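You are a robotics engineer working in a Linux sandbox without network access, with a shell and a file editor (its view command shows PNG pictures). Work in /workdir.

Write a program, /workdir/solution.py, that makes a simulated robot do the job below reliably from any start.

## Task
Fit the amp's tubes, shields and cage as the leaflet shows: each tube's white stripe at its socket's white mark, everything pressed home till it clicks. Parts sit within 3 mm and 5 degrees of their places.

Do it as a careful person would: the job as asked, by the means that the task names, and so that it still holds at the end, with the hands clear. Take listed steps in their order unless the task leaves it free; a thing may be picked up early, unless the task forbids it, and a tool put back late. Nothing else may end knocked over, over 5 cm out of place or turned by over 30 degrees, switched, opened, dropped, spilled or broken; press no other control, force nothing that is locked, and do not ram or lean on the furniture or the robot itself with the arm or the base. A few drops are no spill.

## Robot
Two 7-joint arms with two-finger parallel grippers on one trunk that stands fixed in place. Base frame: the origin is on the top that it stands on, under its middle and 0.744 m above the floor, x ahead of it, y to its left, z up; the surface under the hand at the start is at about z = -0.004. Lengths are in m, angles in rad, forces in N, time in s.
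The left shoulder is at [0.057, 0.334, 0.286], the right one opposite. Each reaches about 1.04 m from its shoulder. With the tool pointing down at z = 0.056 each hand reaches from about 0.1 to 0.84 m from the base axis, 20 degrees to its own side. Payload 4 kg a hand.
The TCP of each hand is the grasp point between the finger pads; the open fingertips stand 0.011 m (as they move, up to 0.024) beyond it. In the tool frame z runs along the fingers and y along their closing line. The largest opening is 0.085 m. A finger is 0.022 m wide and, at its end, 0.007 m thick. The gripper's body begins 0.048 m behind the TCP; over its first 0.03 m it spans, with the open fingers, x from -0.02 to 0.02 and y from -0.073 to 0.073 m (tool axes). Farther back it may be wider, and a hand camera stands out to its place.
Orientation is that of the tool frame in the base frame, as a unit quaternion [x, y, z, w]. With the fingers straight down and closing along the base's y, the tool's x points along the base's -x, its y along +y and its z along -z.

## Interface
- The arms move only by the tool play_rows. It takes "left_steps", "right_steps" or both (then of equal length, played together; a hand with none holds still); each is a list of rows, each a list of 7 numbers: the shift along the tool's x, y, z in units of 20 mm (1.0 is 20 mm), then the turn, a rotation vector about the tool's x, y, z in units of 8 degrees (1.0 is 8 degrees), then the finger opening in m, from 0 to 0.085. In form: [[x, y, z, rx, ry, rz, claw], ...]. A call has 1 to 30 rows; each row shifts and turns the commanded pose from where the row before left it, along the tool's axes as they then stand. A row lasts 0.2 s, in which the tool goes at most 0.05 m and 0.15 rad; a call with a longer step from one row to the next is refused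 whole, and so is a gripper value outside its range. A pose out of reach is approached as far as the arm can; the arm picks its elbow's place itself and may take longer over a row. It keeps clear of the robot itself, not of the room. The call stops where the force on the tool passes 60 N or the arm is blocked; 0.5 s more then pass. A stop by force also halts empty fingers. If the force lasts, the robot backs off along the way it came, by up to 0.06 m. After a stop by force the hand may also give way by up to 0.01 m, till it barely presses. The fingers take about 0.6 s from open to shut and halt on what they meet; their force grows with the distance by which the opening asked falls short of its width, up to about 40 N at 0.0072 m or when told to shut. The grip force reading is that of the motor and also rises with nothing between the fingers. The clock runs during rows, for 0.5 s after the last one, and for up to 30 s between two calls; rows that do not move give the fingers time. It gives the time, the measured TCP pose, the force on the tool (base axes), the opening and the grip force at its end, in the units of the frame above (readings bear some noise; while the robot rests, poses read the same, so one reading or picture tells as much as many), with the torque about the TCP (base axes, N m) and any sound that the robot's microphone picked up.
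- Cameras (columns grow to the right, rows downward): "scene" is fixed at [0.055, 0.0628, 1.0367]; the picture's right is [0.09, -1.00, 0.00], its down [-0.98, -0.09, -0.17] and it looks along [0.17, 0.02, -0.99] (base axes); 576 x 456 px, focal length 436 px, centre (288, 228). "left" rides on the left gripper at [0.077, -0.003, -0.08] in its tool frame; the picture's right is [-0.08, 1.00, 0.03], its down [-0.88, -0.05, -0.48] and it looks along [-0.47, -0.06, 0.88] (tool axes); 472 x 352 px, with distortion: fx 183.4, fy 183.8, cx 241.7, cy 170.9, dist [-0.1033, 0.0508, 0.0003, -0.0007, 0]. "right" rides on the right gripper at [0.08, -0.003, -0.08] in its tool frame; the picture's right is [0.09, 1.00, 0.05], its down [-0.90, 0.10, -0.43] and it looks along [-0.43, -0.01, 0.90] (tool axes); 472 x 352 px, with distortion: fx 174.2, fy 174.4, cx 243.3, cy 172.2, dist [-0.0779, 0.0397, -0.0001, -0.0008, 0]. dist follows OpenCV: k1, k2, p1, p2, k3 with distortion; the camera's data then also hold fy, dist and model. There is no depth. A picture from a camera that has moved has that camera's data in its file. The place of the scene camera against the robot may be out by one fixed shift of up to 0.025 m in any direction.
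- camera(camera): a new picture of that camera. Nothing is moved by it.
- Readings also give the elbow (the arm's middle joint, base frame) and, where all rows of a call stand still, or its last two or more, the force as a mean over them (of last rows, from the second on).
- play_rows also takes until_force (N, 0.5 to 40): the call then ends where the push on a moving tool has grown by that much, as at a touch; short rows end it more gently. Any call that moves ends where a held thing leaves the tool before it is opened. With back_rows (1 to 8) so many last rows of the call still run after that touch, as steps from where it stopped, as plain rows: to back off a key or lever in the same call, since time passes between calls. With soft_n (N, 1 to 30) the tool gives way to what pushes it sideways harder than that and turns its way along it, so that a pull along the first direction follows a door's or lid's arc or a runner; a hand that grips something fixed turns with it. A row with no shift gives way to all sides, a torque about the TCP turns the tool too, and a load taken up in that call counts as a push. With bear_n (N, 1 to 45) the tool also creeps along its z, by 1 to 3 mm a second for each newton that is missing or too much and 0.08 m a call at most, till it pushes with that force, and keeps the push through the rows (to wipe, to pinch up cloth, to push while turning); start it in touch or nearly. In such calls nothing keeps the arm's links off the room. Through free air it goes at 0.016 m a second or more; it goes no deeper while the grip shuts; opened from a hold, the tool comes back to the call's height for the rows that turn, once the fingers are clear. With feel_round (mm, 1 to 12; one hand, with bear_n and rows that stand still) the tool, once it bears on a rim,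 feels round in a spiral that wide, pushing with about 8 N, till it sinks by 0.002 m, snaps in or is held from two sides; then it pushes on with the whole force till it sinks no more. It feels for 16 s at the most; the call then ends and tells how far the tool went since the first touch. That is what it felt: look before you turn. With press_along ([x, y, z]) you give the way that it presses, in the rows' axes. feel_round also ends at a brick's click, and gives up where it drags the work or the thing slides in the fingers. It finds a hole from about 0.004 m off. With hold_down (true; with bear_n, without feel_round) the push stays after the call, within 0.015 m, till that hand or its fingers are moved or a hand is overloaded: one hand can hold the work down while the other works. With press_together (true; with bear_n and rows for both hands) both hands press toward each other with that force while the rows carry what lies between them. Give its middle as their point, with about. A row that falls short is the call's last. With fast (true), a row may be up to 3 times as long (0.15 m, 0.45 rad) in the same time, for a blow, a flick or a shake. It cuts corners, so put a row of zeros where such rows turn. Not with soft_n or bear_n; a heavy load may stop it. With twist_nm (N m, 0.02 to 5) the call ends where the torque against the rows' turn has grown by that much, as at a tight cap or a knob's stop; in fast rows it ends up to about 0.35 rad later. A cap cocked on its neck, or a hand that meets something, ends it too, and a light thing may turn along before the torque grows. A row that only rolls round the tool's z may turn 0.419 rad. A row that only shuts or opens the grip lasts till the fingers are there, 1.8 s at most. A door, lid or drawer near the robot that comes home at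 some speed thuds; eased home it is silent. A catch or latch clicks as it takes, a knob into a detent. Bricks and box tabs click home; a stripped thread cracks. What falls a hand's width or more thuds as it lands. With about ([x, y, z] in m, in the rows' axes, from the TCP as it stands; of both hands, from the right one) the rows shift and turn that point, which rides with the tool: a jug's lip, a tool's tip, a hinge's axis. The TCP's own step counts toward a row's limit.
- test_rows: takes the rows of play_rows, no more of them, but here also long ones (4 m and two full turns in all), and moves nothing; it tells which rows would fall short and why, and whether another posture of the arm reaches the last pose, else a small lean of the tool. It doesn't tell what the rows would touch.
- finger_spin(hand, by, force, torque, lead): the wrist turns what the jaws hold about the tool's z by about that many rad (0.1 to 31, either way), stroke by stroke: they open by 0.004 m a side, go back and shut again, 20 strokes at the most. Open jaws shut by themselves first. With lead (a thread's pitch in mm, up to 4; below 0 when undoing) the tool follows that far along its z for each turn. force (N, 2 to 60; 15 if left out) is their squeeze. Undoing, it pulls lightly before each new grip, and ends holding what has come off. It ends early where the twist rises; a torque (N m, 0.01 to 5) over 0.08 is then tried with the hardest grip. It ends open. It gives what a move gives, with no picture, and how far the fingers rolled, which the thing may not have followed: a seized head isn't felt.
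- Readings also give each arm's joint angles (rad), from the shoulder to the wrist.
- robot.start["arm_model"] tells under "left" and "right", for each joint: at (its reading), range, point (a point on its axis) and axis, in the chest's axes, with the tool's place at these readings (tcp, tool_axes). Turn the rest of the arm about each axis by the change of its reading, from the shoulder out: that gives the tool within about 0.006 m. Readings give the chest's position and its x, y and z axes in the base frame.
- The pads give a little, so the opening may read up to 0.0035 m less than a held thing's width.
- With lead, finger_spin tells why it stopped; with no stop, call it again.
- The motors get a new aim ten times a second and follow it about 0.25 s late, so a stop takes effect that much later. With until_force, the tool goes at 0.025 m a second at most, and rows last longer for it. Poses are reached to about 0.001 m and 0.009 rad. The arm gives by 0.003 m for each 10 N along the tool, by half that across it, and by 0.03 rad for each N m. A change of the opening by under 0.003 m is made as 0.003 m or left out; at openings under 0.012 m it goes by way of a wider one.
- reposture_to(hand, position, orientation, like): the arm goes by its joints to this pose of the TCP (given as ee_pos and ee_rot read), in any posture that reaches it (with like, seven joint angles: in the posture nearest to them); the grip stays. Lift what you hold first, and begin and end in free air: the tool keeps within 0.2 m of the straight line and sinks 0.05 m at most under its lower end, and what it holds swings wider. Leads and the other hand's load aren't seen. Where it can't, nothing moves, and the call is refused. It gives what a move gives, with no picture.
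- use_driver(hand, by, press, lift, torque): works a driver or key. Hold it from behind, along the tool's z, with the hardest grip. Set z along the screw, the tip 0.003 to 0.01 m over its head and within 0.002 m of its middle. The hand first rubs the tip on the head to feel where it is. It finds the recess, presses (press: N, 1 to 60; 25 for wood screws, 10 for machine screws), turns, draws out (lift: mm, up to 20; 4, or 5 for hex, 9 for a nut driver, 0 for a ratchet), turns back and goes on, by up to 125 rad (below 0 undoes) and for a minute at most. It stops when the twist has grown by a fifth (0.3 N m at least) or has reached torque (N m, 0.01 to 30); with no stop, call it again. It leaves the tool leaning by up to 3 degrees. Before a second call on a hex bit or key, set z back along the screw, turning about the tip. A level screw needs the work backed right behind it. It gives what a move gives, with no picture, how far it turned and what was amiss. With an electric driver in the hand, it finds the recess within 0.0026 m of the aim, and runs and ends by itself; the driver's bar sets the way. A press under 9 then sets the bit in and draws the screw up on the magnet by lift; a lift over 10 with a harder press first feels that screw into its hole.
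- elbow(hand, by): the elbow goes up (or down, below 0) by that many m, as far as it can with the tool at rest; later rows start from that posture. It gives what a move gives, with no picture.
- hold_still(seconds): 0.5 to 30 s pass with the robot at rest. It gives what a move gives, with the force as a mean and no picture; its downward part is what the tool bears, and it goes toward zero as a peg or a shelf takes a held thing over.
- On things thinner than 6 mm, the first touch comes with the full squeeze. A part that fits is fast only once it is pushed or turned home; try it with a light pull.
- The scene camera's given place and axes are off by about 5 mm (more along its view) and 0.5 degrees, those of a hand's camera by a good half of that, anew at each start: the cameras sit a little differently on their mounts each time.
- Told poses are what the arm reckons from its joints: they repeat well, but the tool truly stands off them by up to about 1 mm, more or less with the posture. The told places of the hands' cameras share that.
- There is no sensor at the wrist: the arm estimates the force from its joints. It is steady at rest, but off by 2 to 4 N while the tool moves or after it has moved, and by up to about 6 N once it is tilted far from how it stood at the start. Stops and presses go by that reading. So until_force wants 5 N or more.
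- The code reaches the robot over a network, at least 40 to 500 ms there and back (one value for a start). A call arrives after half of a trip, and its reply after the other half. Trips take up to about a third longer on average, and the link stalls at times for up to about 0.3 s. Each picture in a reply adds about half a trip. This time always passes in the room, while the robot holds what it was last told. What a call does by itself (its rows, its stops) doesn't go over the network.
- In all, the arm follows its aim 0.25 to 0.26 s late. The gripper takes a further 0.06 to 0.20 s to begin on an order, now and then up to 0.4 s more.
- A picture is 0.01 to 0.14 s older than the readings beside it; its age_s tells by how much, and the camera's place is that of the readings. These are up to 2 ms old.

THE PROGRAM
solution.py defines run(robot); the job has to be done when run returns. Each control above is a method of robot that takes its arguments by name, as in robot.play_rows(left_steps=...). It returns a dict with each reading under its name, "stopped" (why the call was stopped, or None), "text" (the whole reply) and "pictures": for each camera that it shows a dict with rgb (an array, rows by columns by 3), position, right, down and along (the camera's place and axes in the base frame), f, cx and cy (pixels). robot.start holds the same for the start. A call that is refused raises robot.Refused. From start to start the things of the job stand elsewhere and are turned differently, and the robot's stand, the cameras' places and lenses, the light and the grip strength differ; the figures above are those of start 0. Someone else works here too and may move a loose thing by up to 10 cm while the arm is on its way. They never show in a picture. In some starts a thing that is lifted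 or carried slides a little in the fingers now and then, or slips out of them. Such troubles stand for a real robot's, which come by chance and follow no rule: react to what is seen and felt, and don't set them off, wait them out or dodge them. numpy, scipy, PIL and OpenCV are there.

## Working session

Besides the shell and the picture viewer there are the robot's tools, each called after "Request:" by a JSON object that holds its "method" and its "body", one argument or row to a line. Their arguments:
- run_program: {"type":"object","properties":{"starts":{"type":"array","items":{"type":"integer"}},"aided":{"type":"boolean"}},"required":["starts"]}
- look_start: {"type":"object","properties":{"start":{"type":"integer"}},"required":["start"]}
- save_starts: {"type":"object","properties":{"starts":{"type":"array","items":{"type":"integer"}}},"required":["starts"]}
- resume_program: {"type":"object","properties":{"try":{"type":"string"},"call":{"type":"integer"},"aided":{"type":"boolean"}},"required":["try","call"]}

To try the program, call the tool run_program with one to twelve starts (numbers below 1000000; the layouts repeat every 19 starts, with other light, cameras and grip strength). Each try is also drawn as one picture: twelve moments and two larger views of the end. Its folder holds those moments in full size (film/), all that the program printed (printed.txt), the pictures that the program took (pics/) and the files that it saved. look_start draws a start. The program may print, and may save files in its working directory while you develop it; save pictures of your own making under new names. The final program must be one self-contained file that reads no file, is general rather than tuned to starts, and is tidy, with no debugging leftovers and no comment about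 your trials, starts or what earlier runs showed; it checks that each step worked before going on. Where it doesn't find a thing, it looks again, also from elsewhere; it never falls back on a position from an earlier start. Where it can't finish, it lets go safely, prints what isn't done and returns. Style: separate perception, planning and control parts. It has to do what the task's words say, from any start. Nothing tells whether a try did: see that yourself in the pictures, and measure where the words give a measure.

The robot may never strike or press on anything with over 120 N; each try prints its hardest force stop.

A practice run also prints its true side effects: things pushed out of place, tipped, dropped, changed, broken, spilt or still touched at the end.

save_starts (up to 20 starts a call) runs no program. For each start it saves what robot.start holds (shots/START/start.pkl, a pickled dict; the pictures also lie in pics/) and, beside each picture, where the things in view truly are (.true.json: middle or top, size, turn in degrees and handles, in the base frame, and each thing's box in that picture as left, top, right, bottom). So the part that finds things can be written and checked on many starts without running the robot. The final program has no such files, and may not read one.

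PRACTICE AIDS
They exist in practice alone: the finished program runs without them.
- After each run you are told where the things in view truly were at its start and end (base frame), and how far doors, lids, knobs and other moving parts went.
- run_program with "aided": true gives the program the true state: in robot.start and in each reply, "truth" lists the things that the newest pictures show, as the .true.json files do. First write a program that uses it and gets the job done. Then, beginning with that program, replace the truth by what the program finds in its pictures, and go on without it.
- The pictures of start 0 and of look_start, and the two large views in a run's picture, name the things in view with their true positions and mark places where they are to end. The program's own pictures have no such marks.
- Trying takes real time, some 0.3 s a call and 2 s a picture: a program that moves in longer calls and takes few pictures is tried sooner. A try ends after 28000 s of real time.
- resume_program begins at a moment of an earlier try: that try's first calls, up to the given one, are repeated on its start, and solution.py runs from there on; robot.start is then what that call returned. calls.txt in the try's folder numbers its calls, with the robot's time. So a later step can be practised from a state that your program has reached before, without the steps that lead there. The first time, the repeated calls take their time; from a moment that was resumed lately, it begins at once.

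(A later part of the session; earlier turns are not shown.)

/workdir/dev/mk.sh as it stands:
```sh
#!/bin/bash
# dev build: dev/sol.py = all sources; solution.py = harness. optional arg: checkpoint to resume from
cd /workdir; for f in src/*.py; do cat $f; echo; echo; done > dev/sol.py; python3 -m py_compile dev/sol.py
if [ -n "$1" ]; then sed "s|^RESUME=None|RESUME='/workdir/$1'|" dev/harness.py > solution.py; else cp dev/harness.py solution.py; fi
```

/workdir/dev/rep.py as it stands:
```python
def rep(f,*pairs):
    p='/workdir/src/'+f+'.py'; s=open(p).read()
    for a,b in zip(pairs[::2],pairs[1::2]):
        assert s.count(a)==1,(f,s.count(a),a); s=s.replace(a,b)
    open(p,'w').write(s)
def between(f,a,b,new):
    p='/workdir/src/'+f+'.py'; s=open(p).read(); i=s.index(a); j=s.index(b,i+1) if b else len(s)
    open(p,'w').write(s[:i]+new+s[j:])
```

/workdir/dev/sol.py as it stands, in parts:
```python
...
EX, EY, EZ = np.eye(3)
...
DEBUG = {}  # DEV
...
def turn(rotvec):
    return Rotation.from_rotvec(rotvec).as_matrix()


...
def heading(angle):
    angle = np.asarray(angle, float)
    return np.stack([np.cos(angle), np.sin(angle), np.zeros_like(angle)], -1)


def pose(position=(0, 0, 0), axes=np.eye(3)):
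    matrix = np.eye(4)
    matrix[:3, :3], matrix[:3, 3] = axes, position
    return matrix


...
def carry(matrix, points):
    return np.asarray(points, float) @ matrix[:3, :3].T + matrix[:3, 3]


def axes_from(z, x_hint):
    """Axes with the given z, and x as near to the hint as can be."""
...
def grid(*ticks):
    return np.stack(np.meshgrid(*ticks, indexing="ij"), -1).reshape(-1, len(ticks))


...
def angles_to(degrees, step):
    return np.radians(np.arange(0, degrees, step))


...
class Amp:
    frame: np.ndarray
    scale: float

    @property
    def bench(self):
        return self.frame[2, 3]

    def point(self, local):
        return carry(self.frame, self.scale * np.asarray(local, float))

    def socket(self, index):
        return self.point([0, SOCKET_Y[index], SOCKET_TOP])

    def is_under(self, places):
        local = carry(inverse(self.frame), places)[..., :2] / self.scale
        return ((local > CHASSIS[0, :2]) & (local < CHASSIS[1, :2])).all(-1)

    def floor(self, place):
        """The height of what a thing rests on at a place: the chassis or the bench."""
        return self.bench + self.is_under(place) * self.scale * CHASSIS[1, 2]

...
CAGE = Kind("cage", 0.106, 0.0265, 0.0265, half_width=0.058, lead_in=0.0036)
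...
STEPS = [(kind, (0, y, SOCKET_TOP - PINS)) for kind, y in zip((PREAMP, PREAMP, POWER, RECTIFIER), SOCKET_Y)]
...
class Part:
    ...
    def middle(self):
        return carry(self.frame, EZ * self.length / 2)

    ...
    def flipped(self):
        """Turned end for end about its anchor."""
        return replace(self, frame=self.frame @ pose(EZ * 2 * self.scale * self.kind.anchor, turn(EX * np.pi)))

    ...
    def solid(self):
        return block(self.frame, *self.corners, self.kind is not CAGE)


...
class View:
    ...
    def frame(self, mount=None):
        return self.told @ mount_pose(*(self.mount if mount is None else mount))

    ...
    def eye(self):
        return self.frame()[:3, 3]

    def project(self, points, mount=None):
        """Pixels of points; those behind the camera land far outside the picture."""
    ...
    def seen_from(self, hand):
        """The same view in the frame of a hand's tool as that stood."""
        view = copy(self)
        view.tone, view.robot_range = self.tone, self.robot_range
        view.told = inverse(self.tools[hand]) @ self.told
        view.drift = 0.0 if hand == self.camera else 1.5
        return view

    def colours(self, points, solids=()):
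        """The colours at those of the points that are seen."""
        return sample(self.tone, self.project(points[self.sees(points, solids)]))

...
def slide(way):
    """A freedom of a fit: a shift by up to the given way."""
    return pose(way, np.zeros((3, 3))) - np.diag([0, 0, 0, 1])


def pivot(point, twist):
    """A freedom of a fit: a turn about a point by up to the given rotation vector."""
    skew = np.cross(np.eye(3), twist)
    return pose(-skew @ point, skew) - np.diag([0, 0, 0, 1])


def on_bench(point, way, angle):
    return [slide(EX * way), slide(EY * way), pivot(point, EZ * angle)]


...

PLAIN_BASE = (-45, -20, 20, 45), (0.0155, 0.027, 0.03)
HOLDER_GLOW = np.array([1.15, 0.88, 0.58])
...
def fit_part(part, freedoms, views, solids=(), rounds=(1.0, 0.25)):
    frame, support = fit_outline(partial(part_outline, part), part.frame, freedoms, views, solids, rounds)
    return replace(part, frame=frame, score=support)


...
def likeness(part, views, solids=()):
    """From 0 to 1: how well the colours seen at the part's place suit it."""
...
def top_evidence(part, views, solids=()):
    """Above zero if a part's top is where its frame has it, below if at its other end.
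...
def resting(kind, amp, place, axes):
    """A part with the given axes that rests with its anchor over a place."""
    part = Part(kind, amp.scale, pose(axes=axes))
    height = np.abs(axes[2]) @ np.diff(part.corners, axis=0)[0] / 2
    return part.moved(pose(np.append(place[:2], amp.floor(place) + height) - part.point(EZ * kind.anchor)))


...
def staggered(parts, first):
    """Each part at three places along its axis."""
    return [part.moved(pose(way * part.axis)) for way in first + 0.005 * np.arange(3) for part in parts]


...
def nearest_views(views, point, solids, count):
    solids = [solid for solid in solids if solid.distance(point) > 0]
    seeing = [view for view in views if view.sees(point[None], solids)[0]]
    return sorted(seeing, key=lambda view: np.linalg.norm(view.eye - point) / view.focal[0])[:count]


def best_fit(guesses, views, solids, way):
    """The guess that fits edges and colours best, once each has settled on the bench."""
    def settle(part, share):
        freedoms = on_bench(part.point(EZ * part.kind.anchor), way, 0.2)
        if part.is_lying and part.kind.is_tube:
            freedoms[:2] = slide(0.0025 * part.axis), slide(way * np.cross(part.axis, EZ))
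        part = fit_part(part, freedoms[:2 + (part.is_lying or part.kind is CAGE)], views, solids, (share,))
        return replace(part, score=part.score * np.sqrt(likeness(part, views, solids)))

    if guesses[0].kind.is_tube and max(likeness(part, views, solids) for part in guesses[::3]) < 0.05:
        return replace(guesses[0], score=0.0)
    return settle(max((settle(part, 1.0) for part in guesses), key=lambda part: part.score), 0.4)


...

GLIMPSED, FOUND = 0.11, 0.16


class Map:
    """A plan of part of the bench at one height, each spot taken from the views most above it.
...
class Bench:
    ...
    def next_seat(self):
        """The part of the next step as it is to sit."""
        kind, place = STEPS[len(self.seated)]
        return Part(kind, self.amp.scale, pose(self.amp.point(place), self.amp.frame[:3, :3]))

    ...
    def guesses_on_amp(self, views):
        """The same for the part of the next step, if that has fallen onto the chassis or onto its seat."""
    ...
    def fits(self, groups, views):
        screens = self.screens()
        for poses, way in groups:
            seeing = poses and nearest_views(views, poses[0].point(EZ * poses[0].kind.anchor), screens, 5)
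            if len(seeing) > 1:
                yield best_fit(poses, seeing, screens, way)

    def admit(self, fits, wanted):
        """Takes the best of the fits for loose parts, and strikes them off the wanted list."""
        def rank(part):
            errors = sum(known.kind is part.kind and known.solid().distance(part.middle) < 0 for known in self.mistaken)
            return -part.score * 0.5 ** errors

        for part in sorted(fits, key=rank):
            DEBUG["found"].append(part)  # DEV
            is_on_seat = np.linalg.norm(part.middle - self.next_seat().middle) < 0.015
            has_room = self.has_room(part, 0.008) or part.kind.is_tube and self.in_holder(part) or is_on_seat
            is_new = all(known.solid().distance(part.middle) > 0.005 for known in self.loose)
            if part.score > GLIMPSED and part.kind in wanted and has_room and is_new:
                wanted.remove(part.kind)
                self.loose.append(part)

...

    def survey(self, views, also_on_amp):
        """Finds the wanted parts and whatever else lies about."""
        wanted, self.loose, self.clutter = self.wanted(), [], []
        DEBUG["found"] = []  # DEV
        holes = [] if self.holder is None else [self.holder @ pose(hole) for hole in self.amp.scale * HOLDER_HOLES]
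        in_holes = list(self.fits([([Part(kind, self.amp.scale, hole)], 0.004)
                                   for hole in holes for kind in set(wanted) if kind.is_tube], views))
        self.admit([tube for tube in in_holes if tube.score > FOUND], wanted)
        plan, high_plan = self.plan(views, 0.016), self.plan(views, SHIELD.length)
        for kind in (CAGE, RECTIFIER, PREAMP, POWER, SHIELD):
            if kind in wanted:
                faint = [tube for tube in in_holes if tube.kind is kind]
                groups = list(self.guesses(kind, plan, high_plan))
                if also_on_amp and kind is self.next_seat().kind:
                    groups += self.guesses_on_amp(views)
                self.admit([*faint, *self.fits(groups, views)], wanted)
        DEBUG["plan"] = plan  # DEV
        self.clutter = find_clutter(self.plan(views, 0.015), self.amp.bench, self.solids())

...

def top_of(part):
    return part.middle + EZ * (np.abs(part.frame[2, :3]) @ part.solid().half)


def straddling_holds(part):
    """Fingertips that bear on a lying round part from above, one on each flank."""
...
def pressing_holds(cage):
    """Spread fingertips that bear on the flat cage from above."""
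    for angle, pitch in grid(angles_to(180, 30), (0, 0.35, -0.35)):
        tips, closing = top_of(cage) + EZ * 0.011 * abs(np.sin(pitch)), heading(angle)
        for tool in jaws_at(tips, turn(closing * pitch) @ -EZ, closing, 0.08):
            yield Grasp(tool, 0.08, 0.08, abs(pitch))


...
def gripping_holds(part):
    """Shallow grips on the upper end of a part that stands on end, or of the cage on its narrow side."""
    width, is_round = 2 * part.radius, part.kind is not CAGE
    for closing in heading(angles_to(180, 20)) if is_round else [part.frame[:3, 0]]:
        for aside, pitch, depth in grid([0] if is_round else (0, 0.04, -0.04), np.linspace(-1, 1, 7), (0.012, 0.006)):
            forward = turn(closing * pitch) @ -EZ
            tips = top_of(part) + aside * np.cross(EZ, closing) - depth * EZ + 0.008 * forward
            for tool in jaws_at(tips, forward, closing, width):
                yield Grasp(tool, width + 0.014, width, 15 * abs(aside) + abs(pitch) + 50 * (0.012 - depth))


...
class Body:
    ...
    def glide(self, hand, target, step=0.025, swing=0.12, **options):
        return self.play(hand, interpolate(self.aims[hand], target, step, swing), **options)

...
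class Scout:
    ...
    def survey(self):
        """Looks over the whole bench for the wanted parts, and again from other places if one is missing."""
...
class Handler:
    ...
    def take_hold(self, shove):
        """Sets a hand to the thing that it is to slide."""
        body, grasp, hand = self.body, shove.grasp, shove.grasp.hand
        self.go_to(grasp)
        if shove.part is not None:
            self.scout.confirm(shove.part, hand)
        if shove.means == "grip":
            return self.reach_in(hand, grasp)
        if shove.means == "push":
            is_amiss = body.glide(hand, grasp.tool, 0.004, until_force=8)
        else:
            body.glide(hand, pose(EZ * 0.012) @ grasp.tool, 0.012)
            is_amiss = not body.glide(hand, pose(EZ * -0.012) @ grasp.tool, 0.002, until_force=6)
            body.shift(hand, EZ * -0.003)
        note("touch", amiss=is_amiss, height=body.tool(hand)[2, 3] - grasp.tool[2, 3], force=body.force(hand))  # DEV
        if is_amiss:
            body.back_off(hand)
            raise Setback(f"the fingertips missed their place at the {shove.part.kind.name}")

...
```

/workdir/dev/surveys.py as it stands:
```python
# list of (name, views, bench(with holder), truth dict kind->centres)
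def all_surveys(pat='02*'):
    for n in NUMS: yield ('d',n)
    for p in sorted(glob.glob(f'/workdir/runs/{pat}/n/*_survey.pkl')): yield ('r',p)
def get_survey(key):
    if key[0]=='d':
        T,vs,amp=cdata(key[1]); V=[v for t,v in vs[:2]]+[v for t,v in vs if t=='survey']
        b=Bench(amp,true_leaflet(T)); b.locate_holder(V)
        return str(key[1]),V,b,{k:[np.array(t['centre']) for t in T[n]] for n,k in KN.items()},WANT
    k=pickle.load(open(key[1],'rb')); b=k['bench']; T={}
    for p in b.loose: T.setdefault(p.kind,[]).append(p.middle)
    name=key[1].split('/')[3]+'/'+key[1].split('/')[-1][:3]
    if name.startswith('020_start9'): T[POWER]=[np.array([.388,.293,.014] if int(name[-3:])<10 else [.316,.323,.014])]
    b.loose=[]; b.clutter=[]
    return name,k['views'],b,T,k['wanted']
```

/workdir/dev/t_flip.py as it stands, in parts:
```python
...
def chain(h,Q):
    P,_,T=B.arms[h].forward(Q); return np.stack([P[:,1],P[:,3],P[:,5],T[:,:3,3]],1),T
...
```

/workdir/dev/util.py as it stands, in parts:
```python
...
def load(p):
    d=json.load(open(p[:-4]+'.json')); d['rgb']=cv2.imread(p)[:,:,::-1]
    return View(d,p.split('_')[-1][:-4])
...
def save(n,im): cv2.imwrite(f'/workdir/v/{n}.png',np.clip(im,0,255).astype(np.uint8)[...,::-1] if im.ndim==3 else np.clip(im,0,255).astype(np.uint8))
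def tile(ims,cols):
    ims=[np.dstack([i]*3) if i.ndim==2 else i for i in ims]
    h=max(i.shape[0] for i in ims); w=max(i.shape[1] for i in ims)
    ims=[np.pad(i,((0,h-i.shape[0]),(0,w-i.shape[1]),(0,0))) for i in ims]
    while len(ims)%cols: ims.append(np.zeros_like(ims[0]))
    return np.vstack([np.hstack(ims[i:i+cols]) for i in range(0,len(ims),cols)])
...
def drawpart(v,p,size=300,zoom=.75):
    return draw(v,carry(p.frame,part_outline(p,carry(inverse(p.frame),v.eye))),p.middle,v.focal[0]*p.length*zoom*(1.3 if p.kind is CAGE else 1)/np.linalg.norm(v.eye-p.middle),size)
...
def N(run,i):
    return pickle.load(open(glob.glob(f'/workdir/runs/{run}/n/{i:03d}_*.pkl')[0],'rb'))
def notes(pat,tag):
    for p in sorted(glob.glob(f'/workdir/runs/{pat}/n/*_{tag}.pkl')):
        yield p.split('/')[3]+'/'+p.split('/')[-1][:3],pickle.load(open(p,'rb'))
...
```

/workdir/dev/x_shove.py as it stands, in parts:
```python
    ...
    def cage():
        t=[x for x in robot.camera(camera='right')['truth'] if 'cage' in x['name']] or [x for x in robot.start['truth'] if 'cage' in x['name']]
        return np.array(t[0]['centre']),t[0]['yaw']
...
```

View /workdir/v/a.png

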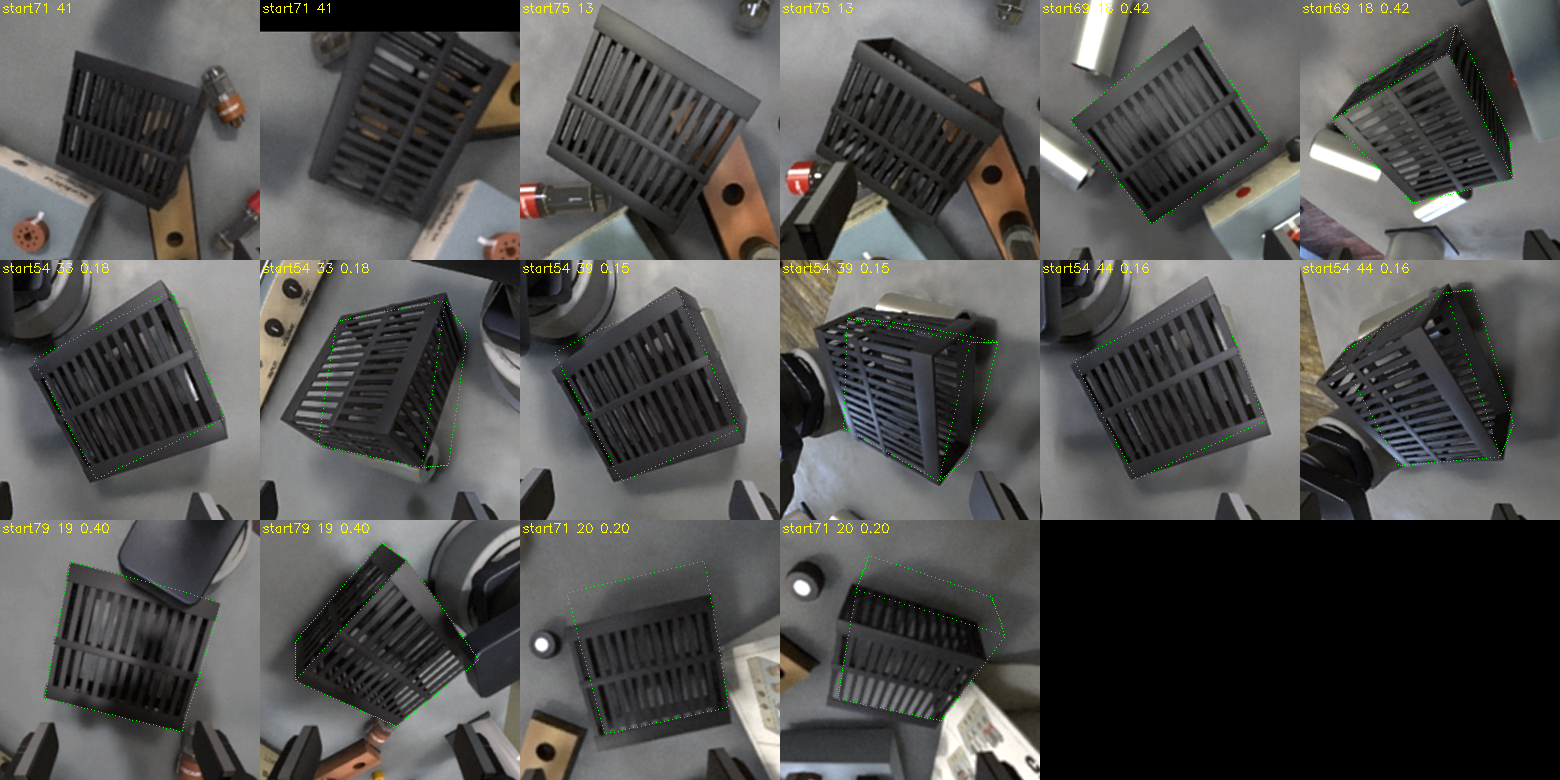

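```bash
cd /workdir && cat src/cc_edges.py | sed -n 55,160p; grep -h " examine " runs/037_*/log.txt | sed 's/TRUTH.*//' | awk '{print $7, substr($8,7,4)}' | sort | uniq -c | awk '{printf "%s%s:%s ",substr($2,1,1),$3,$1}'
```

```text
def slide(way):
    """A freedom of a fit: a shift by up to the given way."""
    return pose(way, np.zeros((3, 3))) - np.diag([0, 0, 0, 1])


def pivot(point, twist):
    """A freedom of a fit: a turn about a point by up to the given rotation vector."""
    skew = np.cross(np.eye(3), twist)
    return pose(-skew @ point, skew) - np.diag([0, 0, 0, 1])


def on_bench(point, way, angle):
    return [slide(EX * way), slide(EY * way), pivot(point, EZ * angle)]


class EdgeSearch:
    """The edges that lie across an outline in several views, and how the freedoms shift the outline."""

    STEP = 0.5

    def __init__(self, outline, frame, freedoms, views, solids):
        found, whole = [], 1e-9
        for view in views:
            pieces = carry(frame, outline(carry(inverse(frame), view.eye)))
            pixels = view.project(pieces)
            lengths = np.linalg.norm(pixels[:, 0] - pixels[:, -1], axis=1)
            seen = view.sees(pieces, solids).all(1) & (lengths > 1)
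            whole += np.minimum(lengths / 5, 1).sum()
            if seen.any():
                middles, pixels = pieces[seen].mean(1), pixels[seen]
                normals = unit(np.gradient(pixels, axis=1)[..., ::-1] * [1, -1])
                moved = view.project(np.array([middles] + [middles + 0.01 * carry(f, middles) for f in freedoms]))
                slopes = ((moved[1:] - moved[0]) * normals.mean(1)).sum(-1).T / 0.01
                if any(view.drift for view in views):
                    slopes = np.hstack([slopes, view.drift * normals.mean(1)])
                found.append((view, pixels, normals, slopes, np.minimum(lengths[seen] / 5, 1)))
        self.count = sum(len(f[1]) for f in found)
        if not self.count:
            return
        self.slopes, self.weights = np.vstack([f[3] for f in found]), np.concatenate([f[4] for f in found])
        self.in_sight = self.weights.sum() / whole
        reach = min(int(np.linalg.norm(self.slopes, axis=1).max() * 1.2) + 5, 50)
        self.offsets = np.arange(-reach, reach + 0.1, self.STEP)
        colours = np.vstack([sample(view.tone, pixels[:, :, None] + normals[:, :, None] * self.offsets[:, None]).mean(1)
                             for view, pixels, normals, _, _ in found])
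        rise = np.sqrt((np.gradient(colours, self.STEP, axis=1) ** 2).mean(-1))
        before, after = np.roll(rise, 1, axis=1), np.roll(rise, -1, axis=1)
        contrast = (rise / (colours.mean(-1) + 0.15)) ** 2
        self.strength = contrast / (contrast + 0.045 ** 2) * (rise >= before) * (rise > after)
        self.places = self.offsets + self.STEP * summit(before, rise, after)

    def spread(self, sigma):
        taps = np.arange(-int(6 * sigma), int(6 * sigma) + 1) * self.STEP
        spread = np.exp(ndimage.grey_dilation(np.log(self.strength + 1e-6), mode="nearest",
                                              structure=-0.5 * (taps[None] / sigma) ** 2))
        spread[:, [0, -1]] = 0
        return np.float32(spread)

    def support(self, trials, sigma):
        """For each row of values the share of the outline that lies on edges."""
        columns = np.clip(np.float32(trials @ self.slopes.T - self.offsets[0]) / self.STEP, 0, len(self.offsets) - 1)
        rows = np.tile(np.arange(self.count, dtype=np.float32), (len(trials), 1))
        return cv2.remap(self.spread(sigma), columns, rows, cv2.INTER_LINEAR) @ self.weights / self.weights.sum()

    def merit(self, values):
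        """The support beyond what the pictures' edges give by chance."""
        chance = self.spread(0.7).mean(1) @ self.weights / self.weights.sum()
        return float((self.support(values[None], 0.7)[0] - chance) / (1 - chance)) * min(1, self.in_sight / 0.5)

    def best(self):
        """The values with the most support: a random search that narrows, then least squares."""
        random, count = np.random.default_rng(0), self.slopes.shape[1]
        span = np.median(np.linalg.norm(self.slopes, axis=1))
        trials = np.vstack([np.zeros(count), random.uniform(-1, 1, (60 * count ** 2, count))])
        for scatter in (0.15, 0.06, 0.025):
            kept = trials[np.argsort(-self.support(trials, max(0.7, scatter * span * 0.6)))[:12]]
            trials = np.vstack([kept, kept.repeat(8 * count, 0) + random.normal(0, scatter, (96 * count, count))])
        values, every = kept[0], np.arange(self.count)
        for sigma in (1.0, 1.0, 0.8, 0.8, 0.7, 0.7):
            pull = self.strength * np.exp(-0.5 * ((self.places - (self.slopes @ values)[:, None]) / sigma) ** 2)
            nearest = pull.argmax(1)
            weighted = self.slopes.T * (pull[every, nearest] * self.weights)
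            values = np.linalg.solve(weighted @ self.slopes + 2 * np.eye(count), weighted @ self.places[every, nearest])
        return values


def fit_outline(outline, frame, freedoms, views, solids=(), rounds=(1.0, 0.25)):
    """The pose near `frame` at which the outline lies best on the pictures' edges, and its support.

    Views that may have drifted are brought into line with it.
    """
    support = 0.0
    for share in rounds:
        search = EdgeSearch(outline, frame, np.multiply(freedoms, share), views, solids)
        if search.count < 8:
            return frame, 0.0
        values = search.best()
        frame = expm(np.tensordot(values[:len(freedoms)] * share, freedoms, 1)) @ frame
        support = search.merit(values)
        for view in views:
            view.centre = view.centre + view.drift * values[-2:]
    return frame, support
c0.15:1 c0.16:1 c0.17:1 c0.20:1 c0.27:1 c0.28:1 c0.3:1 c0.34:1 c0.36:1 c0.37:2 c0.38:2 c0.39:5 c0.40:3 c0.41:3 c0.42:8 c0.43:5 c0.44:4 c0.45:4 c0.46:3 c0.47:2 c0.48:1 c0.49:3 c0.50:1 c0.51:1 c0.52:1 c0.53:1 c0.54:1 c0.55:4 c0.56:2 c0.58:2 c0.62:1 c0.63:2 s0.02:1 s0.03:1 s0.05:1 s0.22:1 s0.27:1 s0.28:1 s0.29:1 s0.30:2 s0.31:1 s0.32:1 s0.33:4 s0.34:6 s0.35:2 s0.37:5 s0.38:8 s0.39:6 s0.40:5 s0.41:2 s0.42:3 s0.43:4 s0.44:3 s0.45:1 s0.46:2 s0.47:2 s0.48:1 s0.49:1 s0.50:2 s0.52:3 s0.54:1 s0.55:2 s0.56:1 s0.57:1 s0.58:1 s0.63:1 
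```

```bash
cd /workdir && cat > /tmp/e8.py <<'EOF'
exec(open('/workdir/dev/rep.py').read())
rep('b_kit','''    def point(self, local):
        return carry(self.frame, self.scale * np.asarray(local, float))

    def moved(''','''    @property
    def half_height(self):
        if self.kind is CAGE:
            return np.abs(self.frame[2, :3]) @ self.solid().half
        return np.hypot(*self.axis[:2]) * self.radius + abs(self.axis[2]) * self.length / 2

    def point(self, local):
        return carry(self.frame, self.scale * np.asarray(local, float))

    def moved(''')
rep('q_shove','''def top_of(part):
    return part.middle + EZ * (np.abs(part.frame[2, :3]) @ part.solid().half)


''','','top_of(cage) + EZ * 0.011 * abs(np.sin(pitch))','cage.middle + EZ * (cage.half_height + 0.011 * abs(np.sin(pitch)))',
'top_of(part) + aside * np.cross(EZ, closing) - depth * EZ + 0.008 * forward','part.middle + aside * np.cross(EZ, closing) + (part.half_height - depth) * EZ + 0.008 * forward')
rep('e_parts','''    height = np.abs(axes[2]) @ np.diff(part.corners, axis=0)[0] / 2
    return part.moved(pose(np.append(place[:2], amp.floor(place) + height) - part.point(EZ * kind.anchor)))
''','''    return part.moved(pose(np.append(place[:2], amp.floor(place) + part.half_height) - part.point(EZ * kind.anchor)))
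''','''PLAIN_BASE =''','''GLIMPSED, FOUND, SURE = 0.11, 0.16, 0.3
PLAIN_BASE =''')
rep('f_bench','''GLIMPSED, FOUND = 0.11, 0.16


''','')
between('e_parts','def best_fit(',None,'''def judged_fit(part, freedoms, views, solids, rounds):
    """A part fitted to the edges, and scored by edges and colours."""
    part = fit_part(part, freedoms, views, solids, rounds)
    return replace(part, score=part.score * np.sqrt(likeness(part, views, solids)))


def best_of(parts, count):
    return sorted(parts, key=lambda part: -part.score)[:count]


def all_freedoms(part, way, angle):
    turns = part.frame[:3, :3 if part.kind is CAGE else 2].T
    return [slide(way * axis) for axis in np.eye(3)] + [pivot(part.point(EZ * part.kind.anchor), angle * axis)
                                                        for axis in turns]


def best_fit(guesses, views, solids, way):
    """The guess that fits best, once each has settled on the bench."""
    def settle(part, share):
        freedoms = on_bench(part.point(EZ * part.kind.anchor), way, 0.2)
        if part.is_lying and part.kind.is_tube:
            freedoms[:2] = slide(0.0025 * part.axis), slide(way * np.cross(part.axis, EZ))
        return judged_fit(part, freedoms[:2 + (part.is_lying or part.kind is CAGE)], views, solids, (share,))

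    if guesses[0].kind.is_tube and max(likeness(part, views, solids) for part in guesses[::3]) < 0.05:
        return replace(guesses[0], score=0.0)
    return settle(*best_of((settle(part, 1.0) for part in guesses), 1), 0.4)


def leaning_fit(part, views, solids):
    """A poorly fitted part, or a clearly better fit in which it leans on something or lies some way off."""
    def settle(trial, rounds):
        return judged_fit(trial, all_freedoms(trial, 0.5 * part.radius, 0.15), views, solids, rounds)

    def tilted(twist, angle):
        trial = part.moved(expm(pivot(anchor, twist)) @ expm(pivot(anchor, EZ * angle)))
        return trial.moved(pose(EZ * (trial.half_height - part.half_height + part.middle - trial.middle)))

    if part.score > SURE:
        return part
    anchor = part.point(EZ * part.kind.anchor)
    if part.kind is CAGE:
        guesses = [tilted(tilt * heading(azimuth), angle) for tilt, azimuth, angle in
                   grid((0.1, 0.3, 0.5), angles_to(360, 45), (0, np.pi / 2))]
    else:
        guesses = [tilted(tilt * turn(EZ * angle) @ axes_from(EZ, part.axis)[:, 1], angle)
                   for tilt, angle in grid(np.linspace(-0.75, 0.75, 7), (0, 0.3, -0.3))]
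    rough = best_of((settle(guess, (1.0,)) for guess in guesses), 6)
    best, = best_of((settle(trial, (1.0, 0.4, 0.15)) for trial in rough), 1)
    DEBUG["leaning"] = best  # DEV
    return best if best.score > max(part.score + 0.08, 0.24) else part


def refine(part, views, solids):
    """A loose part fitted to close views with all its freedoms, and turned the right way round."""
    def settle(trial):
        return judged_fit(trial, all_freedoms(trial, 0.002, 0.05)[:3 if is_upright else 6], views, solids, (1.0, 0.25))

    kind, anchor, is_upright = part.kind, part.point(EZ * part.kind.anchor), abs(part.axis[2]) > 0.99
    guesses = [part]
    if kind is CAGE or not is_upright:
        angles = angles_to(360, 20) if kind.is_tube else angles_to(180, 15)
        guesses = [part.moved(expm(pivot(anchor, EZ * angle))) for angle in angles]
        guesses = staggered(guesses, -0.005) if kind.is_tube else guesses
    part = settle(best_fit(guesses, views, solids, 0.006 if kind.is_tube else 0.012))
    if kind.is_tube and is_upright:
        return part
    part = leaning_fit(part, views, solids)
    return part if top_evidence(part, views, solids) >= 0 else settle(part.flipped())
''')
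rep('f_bench','''                if also_on_amp and kind is self.next_seat().kind:
                    groups += self.guesses_on_amp(views)
                self.admit([*faint, *self.fits(groups, views)], wanted)
''','''                if has_part_fallen and kind is self.next_seat().kind:
                    self.admit([*faint, *self.fits_after_fall(groups, views)], wanted)
                else:
                    self.admit([*faint, *self.fits(groups, views)], wanted)
''','def survey(self, views, also_on_amp):','def survey(self, views, has_part_fallen):','''    def admit(self, fits, wanted):''','''    def fits_after_fall(self, groups, views):
        """The best fits of a part that may also have landed on the amp, or lean on something."""
        screens = self.screens()
        for part in best_of(self.fits(chain(groups, self.guesses_on_amp(views)), views), 6):
            yield leaning_fit(part, nearest_views(views, part.middle, screens, 5), screens)

    def admit(self, fits, wanted):''')
EOF
python3 /tmp/e8.py; bash dev/mk.sh; cat > dev/t_lean.py <<'EOF'
exec(open('/workdir/dev/util.py').read())
from multiprocessing import Pool
import time
def one(a):
    k=N(*a); t=time.time()
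    if 'screens' in k:
        f=refine(k['part'],k['views'],k['screens']); return f"{a} ex {k['found'].score:.2f}->{f.score:.2f} {f.middle} {f.frame[2,:3]} {[t['centre'] for t in k['truth'] if 'cage' in t['name']]} {time.time()-t:.0f}s"
    B=k['bench']; STEPS.sort(key=lambda s:s[0] is not k['wanted'][0]); B.mistaken=[]; B.survey(k['views'],True)
    return f"{a} {B.holder is not None} {[(round(float(p.score),2),p.middle.round(3).tolist(),p.frame[2,:3].round(2).tolist()) for p in DEBUG['found'] if p.kind is k['wanted'][0]][:3]} {[p.kind.name[:3] for p in B.loose]} {time.time()-t:.0f}s"
if __name__=='__main__':
  with Pool(2) as P:
    for s in P.imap(one,[('037_start'+a.split(':')[0],int(a.split(':')[1])) for a in sys.argv[1:]]): print(s,flush=True)
EOF
python3 dev/t_lean.py 54:33 54:39 54:44 71:20 71:40 71:41 71:44 75:12 75:13 75:16 54:30 54:31
```

```text
('037_start54', 33) ex 0.18->0.50 [0.0977 0.0882 0.0342] [ 0.9307  0.3658 -0.0051] [[0.097, 0.088, 0.035]] 1s
('037_start54', 39) ex 0.15->0.46 [0.0976 0.0882 0.0344] [ 0.9319  0.3627 -0.0038] [[0.097, 0.088, 0.035]] 2s
('037_start54', 44) ex 0.16->0.44 [0.0975 0.0888 0.0342] [ 0.935   0.3546 -0.0019] [[0.097, 0.088, 0.035]] 1s
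('037_start71', 20) ex 0.20->0.55 [0.4596 0.2359 0.022 ] [0.9999 0.0033 0.0111] [[0.46, 0.235, 0.023]] 1s
('037_start71', 40) True [(0.57, [0.206, 0.089, 0.043], [0.95, -0.29, -0.14]), (0.07, [0.348, -0.11, 0.114], [0.0, 0.0, 1.0]), (0.02, [0.163, -0.324, 0.022], [1.0, 0.0, 0.0])] ['cag', 'rec', 'pre', 'pre', 'shi', 'shi'] 36s
('037_start71', 41) True [(0.57, [0.206, 0.089, 0.043], [0.95, -0.29, -0.14]), (0.12, [0.018, 0.01, 0.052], [0.0, -1.0, 0.0]), (0.03, [0.343, -0.111, 0.118], [0.0, 0.0, 1.0])] ['cag', 'rec', 'pre', 'pre', 'pow', 'shi', 'shi'] 41s
('037_start71', 44) True [(0.6, [0.206, 0.089, 0.043], [0.95, -0.28, -0.13]), (0.06, [0.347, -0.109, 0.114], [0.0, 0.0, 1.0]), (0.03, [0.158, -0.34, 0.048], [0.0, 0.0, 1.0])] ['cag', 'rec', 'pre', 'pre', 'shi', 'shi'] 36s
('037_start75', 12) True [(0.45, [0.23, 0.221, 0.039], [0.97, 0.15, 0.19]), (0.07, [0.339, -0.06, 0.126], [0.0, 0.0, 1.0]), (0.04, [0.176, 0.369, 0.049], [0.0, 0.0, 1.0])] ['pow', 'cag', 'rec', 'pre', 'pre', 'shi', 'shi'] 23s
('037_start75', 13) True [(0.47, [0.23, 0.221, 0.038], [0.97, 0.14, 0.19]), (0.03, [0.339, -0.055, 0.122], [0.0, 0.0, 1.0]), (0.01, [0.282, -0.386, 0.049], [0.0, 0.0, 1.0])] ['pow', 'cag', 'rec', 'pre', 'pre', 'shi', 'shi'] 28s
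('037_start75', 16) True [(0.45, [0.23, 0.221, 0.038], [0.97, 0.14, 0.19]), (0.08, [0.338, -0.057, 0.126], [0.0, 0.0, 1.0]), (0.04, [0.22, 0.422, 0.054], [0.0, -1.0, 0.0])] ['pow', 'cag', 'rec', 'pre', 'pre', 'shi', 'shi'] 22smultiprocessing.pool.RemoteTraceback: 
"""
Traceback (most recent call last):
  File "/workdir/dev/t_lean.py", line 5, in one
    k=N(*a); t=time.time()
  File "<string>", line 63, in N
IndexError: list index out of range
"""

The above exception was the direct cause of the following exception:

Traceback (most recent call last):
  File "/workdir/dev/t_lean.py", line 12, in <module>
    for s in P.imap(one,[('037_start'+a.split(':')[0],int(a.split(':')[1])) for a in sys.argv[1:]]): print(s,flush=True)
             ~~~~~~^^^^^^^^^^^^^^^^^^^^^^^^^^^^^^^^^^^^^^^^^^^^^^^^^^^^^^^^^^^^^^^^^^^^^^^^^^^^^^^^
IndexError: list index out of range
```

```bash
cd /workdir && sed -n 14,31p runs/037_start79/log.txt | cut -d' ' -f1,2,6- | cut -c1-230; sed -n 232,240p runs/037_start79/calls.txt; cat dev/t_ex.py
```

```text
14 c208 grasp cage cost=None
15 c212 confirm cage score=0.4323 like=0.5996 shift=[-0.0001  0.0003  0.    ] TRUTH [([0.112, 0.005, 0.023], -104.0, 90)]
16 c215 touch  amiss=False height=-0.001117 force=[ 0.4 -1.2  9. ]
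17 c217 shove  what=cage means=press plan=[-0.0008  0.0025] turn=30 stopped=None force=[-2.5 -2.4 10.9] went=[-0.0014  0.0008  0.0011]
18 c218 event  call=play_rows heard=None stopped=stopped in row 4 (left hand): the held thing left the tool; the commanded pose is now the measured one L=(0.1115 0.0136 0.0754) R=(0.3802 -0.4002 0.3601)
19 c229 examine cage score=0.3994 shift=[ 0.0076 -0.0033 -0.0004] ends=(-2.4325097 0.1944483) TRUTH [([0.115, 0.005, 0.023], -75.0, 90)]
20 c229 grasp cage cost=None
21 c233 confirm cage score=0.538 like=0.7774 shift=[ 0.0001 -0.0002  0.    ] TRUTH [([0.115, 0.005, 0.023], -75.0, 90)]
22 c236 touch  amiss=True height=-0.01492 force=[-0.3 -0.8  2.3]
23 c237 setback  text=the fingertips missed their place at the cage
24 c241 checkpoint  
25 c301 survey  found=((rectifier 0.33 [0.3234 0.1772 0.0572]) (cage 0.33 [ 0.1776 -0.0069  0.0229]) (preamp tube 0.39 [0.419  0.2546 0.0097]) (preamp tube 0.3 [0.1806 0.1263 0.0097]) (power tube 0.33 [0.3755 0.276  0.0111]) (shie
26 c312 examine cage score=0.4246 shift=[ 0.     -0.0002 -0.0008] ends=(0.3347978 -2.0139472) TRUTH [([0.178, -0.007, 0.023], -74.0, 90)]
27 c312 grasp cage cost=None
28 c315 confirm cage score=0.6442 like=0.8578 shift=[-0.0002  0.0001  0.    ] TRUTH [([0.178, -0.007, 0.023], -74.0, 90)]
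29 c318 touch  amiss=False height=0.0001473 force=[-1.1 -2.9 10.2]
30 c320 shove  what=cage means=press plan=[-0.004   0.0143] turn=30 stopped=None force=[-0.6 -2.3 12. ] went=[-0.0045  0.0141  0.0008]
31 c321 event  call=play_rows heard=None stopped=stopped in row 4 (right hand): the held thing left the tool; the commanded pose is now the measured one L=(0.3801 0.4001 0.36) R=(0.1738 0.0072 0.0725)
232 517.8 s reposture_to
233 517.8 s camera
234 519.5 s play_rows
235 522.4 s play_rows
236 523.2 s play_rows
237 525.0 s play_rows
238 527.2 s reposture_to
239 529.5 s reposture_to
240 530.6 s play_rows
exec(open('/workdir/dev/util.py').read()); exec(open('/workdir/dev/surveys.py').read())
from multiprocessing import Pool
cv2.setNumThreads(1)
def one(n):
    name,V,b,T,W=get_survey(('d',n)); _,vs,_=cdata(n); b.survey(V,W); s=f'{n:2d}'
    for nm,k in KN.items():
        for i,c in enumerate(T[k]):
            P=[p for p in b.loose if p.kind is k and np.linalg.norm(p.middle-c)<.06]
            if not P: s+=f' {nm} MISSING'; continue
            p=min(P,key=lambda p:np.linalg.norm(p.middle-c)); f=refine(p,[v for g,v in vs if g==f'{nm}{i}'],b.screens(p))
            s+=f" {k.name[:3]}{'^'*int(abs(p.axis[2])>.9)} {p.score*100:.0f}>{f.score*100:.0f}({np.linalg.norm(f.middle-c)*1000:.0f})"
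    return s
with Pool(2) as P:
    for s in P.imap(one,NUMS): print(s,flush=True)
```

```bash
cd /workdir && cat > /tmp/e9.py <<'EOF'
exec(open('/workdir/dev/rep.py').read())
rep('q_shove','(cage.half_height + 0.011','(cage.radius + 0.011')
rep('t_hands','''            body.glide(hand, pose(EZ * 0.012) @ grasp.tool, 0.012)
''','''            body.glide(hand, pose(EZ * 0.022) @ grasp.tool, 0.012)
''')
EOF
python3 /tmp/e9.py; cat > dev/t_ex3.py <<'EOF'
exec(open('/workdir/dev/util.py').read())
from multiprocessing import Pool
cv2.setNumThreads(1)
def one(p):
    k=pickle.load(open(p,'rb')); o=k['found']
    if o.score>.31 and o.kind is not SHIELD: return ''
    f=refine(k['part'],k['views'],k['screens'])
    if abs(f.score-o.score)>.03 or f.axis@o.axis<.99 or o.score<.2:
        key=o.kind.name.split()[0]; T=[np.array(t['centre']) for t in k.get('truth',[]) if key in t['name']]
        d=lambda p:min([np.linalg.norm(t-p.middle) for t in T]+[1])*1000
        return f"{p.split('/')[3]} {p.split('/')[-1][:3]} {o.kind.name} {o.score:.2f}->{f.score:.2f} dot {f.axis@o.axis:.2f} z {f.axis[2]:.2f} err {d(o):.0f}->{d(f):.0f}\n"
    return ''
with Pool(2) as P:
    fs=[f for a in sys.argv[1:] for f in sorted(glob.glob(f'/workdir/runs/{a}_*/n/*_examine.pkl'))]; print(len(fs))
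    for s in P.imap(one,fs): print(s,end='',flush=True)
EOF
timeout 570 python3 dev/t_ex3.py 030 037 025
```

```text
442
030_start39 095 rectifier 0.00->0.00 dot 1.00 z 0.02 err 1->1
030_start42 005 preamp tube 0.00->0.00 dot 1.00 z -0.00 err 103->104
030_start44 095 rectifier 0.00->0.00 dot 1.00 z -0.01 err 154->154
030_start44 209 shield 0.48->0.48 dot -1.00 z 0.01 err 3->3
030_start56 161 shield 0.02->0.02 dot -1.00 z -0.01 err 85->85
030_start58 066 power tube 0.02->0.03 dot 1.00 z -0.04 err 65->64
030_start62 131 shield 0.02->0.01 dot 1.00 z -0.00 err 68->69
030_start67 035 preamp tube 0.13->0.30 dot 0.97 z -0.01 err 1->1
030_start67 044 preamp tube 0.05->0.06 dot 1.00 z -0.02 err 20->20
037_start5 043 shield 0.45->0.49 dot 1.00 z -0.02 err 3->1
037_start54 033 cage 0.18->0.50 dot 1.00 z -0.01 err 19->1
037_start54 039 cage 0.15->0.46 dot -0.01 z -0.00 err 19->1
037_start54 044 cage 0.16->0.44 dot 1.00 z -0.00 err 17->1
037_start54 114 shield 0.06->0.06 dot 1.00 z -0.00 err 35->35
037_start71 020 cage 0.20->0.55 dot 0.01 z 0.01 err 20->1
037_start71 074 shield 0.02->0.03 dot 1.00 z -0.02 err 52->51
037_start76 047 shield 0.04->0.04 dot 1.00 z -0.01 err 70->70
025_start43 375 shield 0.19->0.19 dot -1.00 z -0.02 err 1->1
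025_start43 380 shield 0.05->0.06 dot -1.00 z -0.01 err 14->14
025_start43 394 shield 0.19->0.21 dot 1.00 z 0.05 err 3->3
025_start43 399 shield 0.08->0.08 dot 1.00 z -1.00 err 135->134
025_start43 403 shield 0.20->0.20 dot 1.00 z 0.05 err 2->2
025_start43 408 shield 0.04->0.04 dot -1.00 z -0.02 err 18->18
025_start43 413 shield 0.11->0.09 dot -1.00 z 0.01 err 15->15
025_start43 417 shield 0.15->0.15 dot 1.00 z 0.04 err 2->3
025_start43 422 shield 0.32->0.33 dot -1.00 z 0.00 err 518->518
025_start43 428 shield 0.14->0.17 dot -1.00 z 0.05 err 4->1
025_start43 432 shield 0.12->0.12 dot -1.00 z -0.00 err 183->183
025_start43 437 shield 0.38->0.38 dot -1.00 z 0.04 err 2->2
025_start43 443 shield 0.04->0.05 dot -1.00 z -0.01 err 11->11
025_start43 448 shield 0.13->0.13 dot -1.00 z -0.00 err 214->214
025_start50 059 preamp tube 0.07->0.07 dot 1.00 z 1.00 err 50->50
025_start50 084 preamp tube 0.03->0.03 dot 1.00 z 0.01 err 48->48
025_start57 065 preamp tube 0.00->0.00 dot -1.00 z -0.04 err 65->68
025_start57 254 shield 0.14->0.14 dot -1.00 z -0.00 err 179->179
025_start57 271 shield 0.05->0.05 dot -1.00 z 1.00 err 100->100
025_start57 276 shield 0.06->0.06 dot -1.00 z 1.00 err 83->83
025_start57 281 shield 0.14->0.15 dot -1.00 z 0.01 err 159->159
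025_start57 290 shield 0.10->0.10 dot -1.00 z 1.00 err 100->100
025_start57 295 shield 0.15->0.15 dot -1.00 z 1.00 err 109->109
025_start57 307 shield 0.17->0.16 dot -1.00 z 0.01 err 206->207
025_start57 313 shield 0.15->0.15 dot -1.00 z 1.00 err 108->108
025_start57 318 shield 0.05->0.02 dot 1.00 z -0.10 err 448->448
025_start59 006 preamp tube 0.19->0.19 dot 1.00 z 1.00 err 1->1
025_start60 058 preamp tube 0.06->0.01 dot -1.00 z 0.03 err 24->47
025_start60 067 preamp tube 0.03->0.03 dot 1.00 z 0.08 err 28->29
025_start60 076 preamp tube 0.08->0.02 dot -1.00 z -0.03 err 37->52
025_start60 086 preamp tube 0.03->0.03 dot 1.00 z -0.03 err 24->24
025_start60 095 preamp tube 0.01->0.00 dot 1.00 z -0.02 err 50->50
025_start60 099 preamp tube 0.30->0.38 dot -1.00 z -0.02 err 29->1
025_start60 104 preamp tube 0.05->0.04 dot 1.00 z 0.01 err 34->34
025_start60 113 preamp tube 0.00->0.00 dot 1.00 z 0.01 err 66->66
025_start62 059 preamp tube 0.18->0.18 dot 1.00 z 1.00 err 1->1
025_start62 473 shield 0.07->0.10 dot -1.00 z 0.00 err 227->227
025_start62 489 shield 0.17->0.17 dot -1.00 z 0.01 err 81->80
025_start62 495 shield 0.00->0.00 dot -1.00 z 0.00 err 473->473
025_start62 504 shield 0.00->0.00 dot -1.00 z 0.00 err 476->476
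025_start62 509 shield 0.16->0.16 dot -1.00 z 1.00 err 105->105
025_start62 514 shield 0.14->0.15 dot -1.00 z 0.01 err 75->75
025_start62 531 shield 0.08->0.01 dot 1.00 z -1.00 err 112->111
```

```bash
cd /workdir && sed -n 209,235p runs/030_start44/log.txt | grep -v ' roll ' | cut -d' ' -f1,2,6- | cut -c1-130 | head -12; cat > /tmp/t.py <<'EOF'
exec(open('/workdir/dev/util.py').read())
for tag in ('offer','turned'):
    E=[]
    for pat in ('030_*','037_*','028_*'):
        for n,k in notes(pat,tag):
            if k['found'].kind is SHIELD and k['score']>.2: E.append((round(float(top_evidence(k['found'],[v.seen_from(k['hand']) for v in k['views']])),2),n))
    print(tag,len(E),sorted(E)[:8])
E=[]
for pat in ('030_*','037_*','028_*'):
    for n,k in notes(pat,'examine'):
        if k['found'].kind is SHIELD and k['score']>.2: E.append((round(float(top_evidence(k['found'],k['views'],k['screens'])),2),n))
print(len(E),sorted(E)[:8])
k=N('030_start44',209); save('a',tile([drawpart(v,k['found'],240) for v in k['views']],4)); print([v.project(k['found'].frame[:3,3])-v.project(k['found'].middle) for v in k['views']])
EOF
python3 /tmp/t.py
```

```text
209 c1193 examine shield score=0.4759 shift=[ 0.0001  0.0003 -0.0006] ends=(0 0) TRUTH [([0.078, 0.014, 0.018], -139.0, 89), ([0.3
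210 c1193 grasp shield cost=1.176
211 c1198 confirm shield score=0.6439 like=0 shift=[-0.001   0.0011  0.    ] TRUTH [([0.078, 0.014, 0.018], -139.0, 89), ([0.313, 
212 c1201 reach  hand=left stopped=None short=0.0005745 force=[-0.2 -0.1  1.6]
213 c1202 shut  hand=left width=0.0388 expected=0.03861 force=[ 0.6 -0.1  1.8]
214 c1214 offer shield hand=left score=0.5005 shift=[ 0.0045 -0.0015  0.0019] both=(0.555 0) TRUTH [([0.27, 0.159, 0.204], -5.0, 1
215 c1214 setback  text=the right hand can't get at the top of the shield
216 c1218 checkpoint  
217 c1227 offer shield hand=left score=0.4885 shift=[ 0.0002  0.001  -0.0007] both=(0.4789 0) TRUTH [([0.33, 0.161, 0.208], 15.0, 
218 c1231 offer shield hand=left score=0.5622 shift=[-0.0005  0.0001  0.0006] both=(0.5257 0) TRUTH [([0.33, 0.161, 0.208], 15.0, 
219 c1235 reach  hand=right stopped=None short=0.0001195 force=[ 1.9 -2.4 -0.8]
220 c1236 shut  hand=right width=0.0384 expected=0.03861 force=[ 2.5 -1.3 -1.3]
offer 111 [(-1.66, '030_start44/218'), (-0.7, '030_start44/214'), (-0.38, '030_start44/217'), (0.25, '037_start79/131'), (0.29, '030_start44/185'), (0.31, '037_start79/133'), (0.33, '037_start75/146'), (0.36, '037_start75/148')]
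turned 66 [(-0.46, '030_start44/296'), (-0.45, '030_start44/329'), (-0.42, '030_start44/263'), (-0.39, '030_start44/230'), (-0.39, '030_start44/362'), (0.0, '030_start39/144'), (0.0, '030_start39/171'), (0.0, '030_start42/170')]
112 [(-0.07, '030_start44/209'), (0.0, '030_start44/152'), (0.0, '037_start54/085'), (0.0, '037_start69/142'), (0.0, '037_start70/077'), (0.0, '037_start70/082'), (0.08, '037_start70/071'), (0.15, '030_start62/135')]
[array([-27.933,  25.365]), array([-30.6717,   8.142 ]), array([-10.1035,  31.1247])]
```

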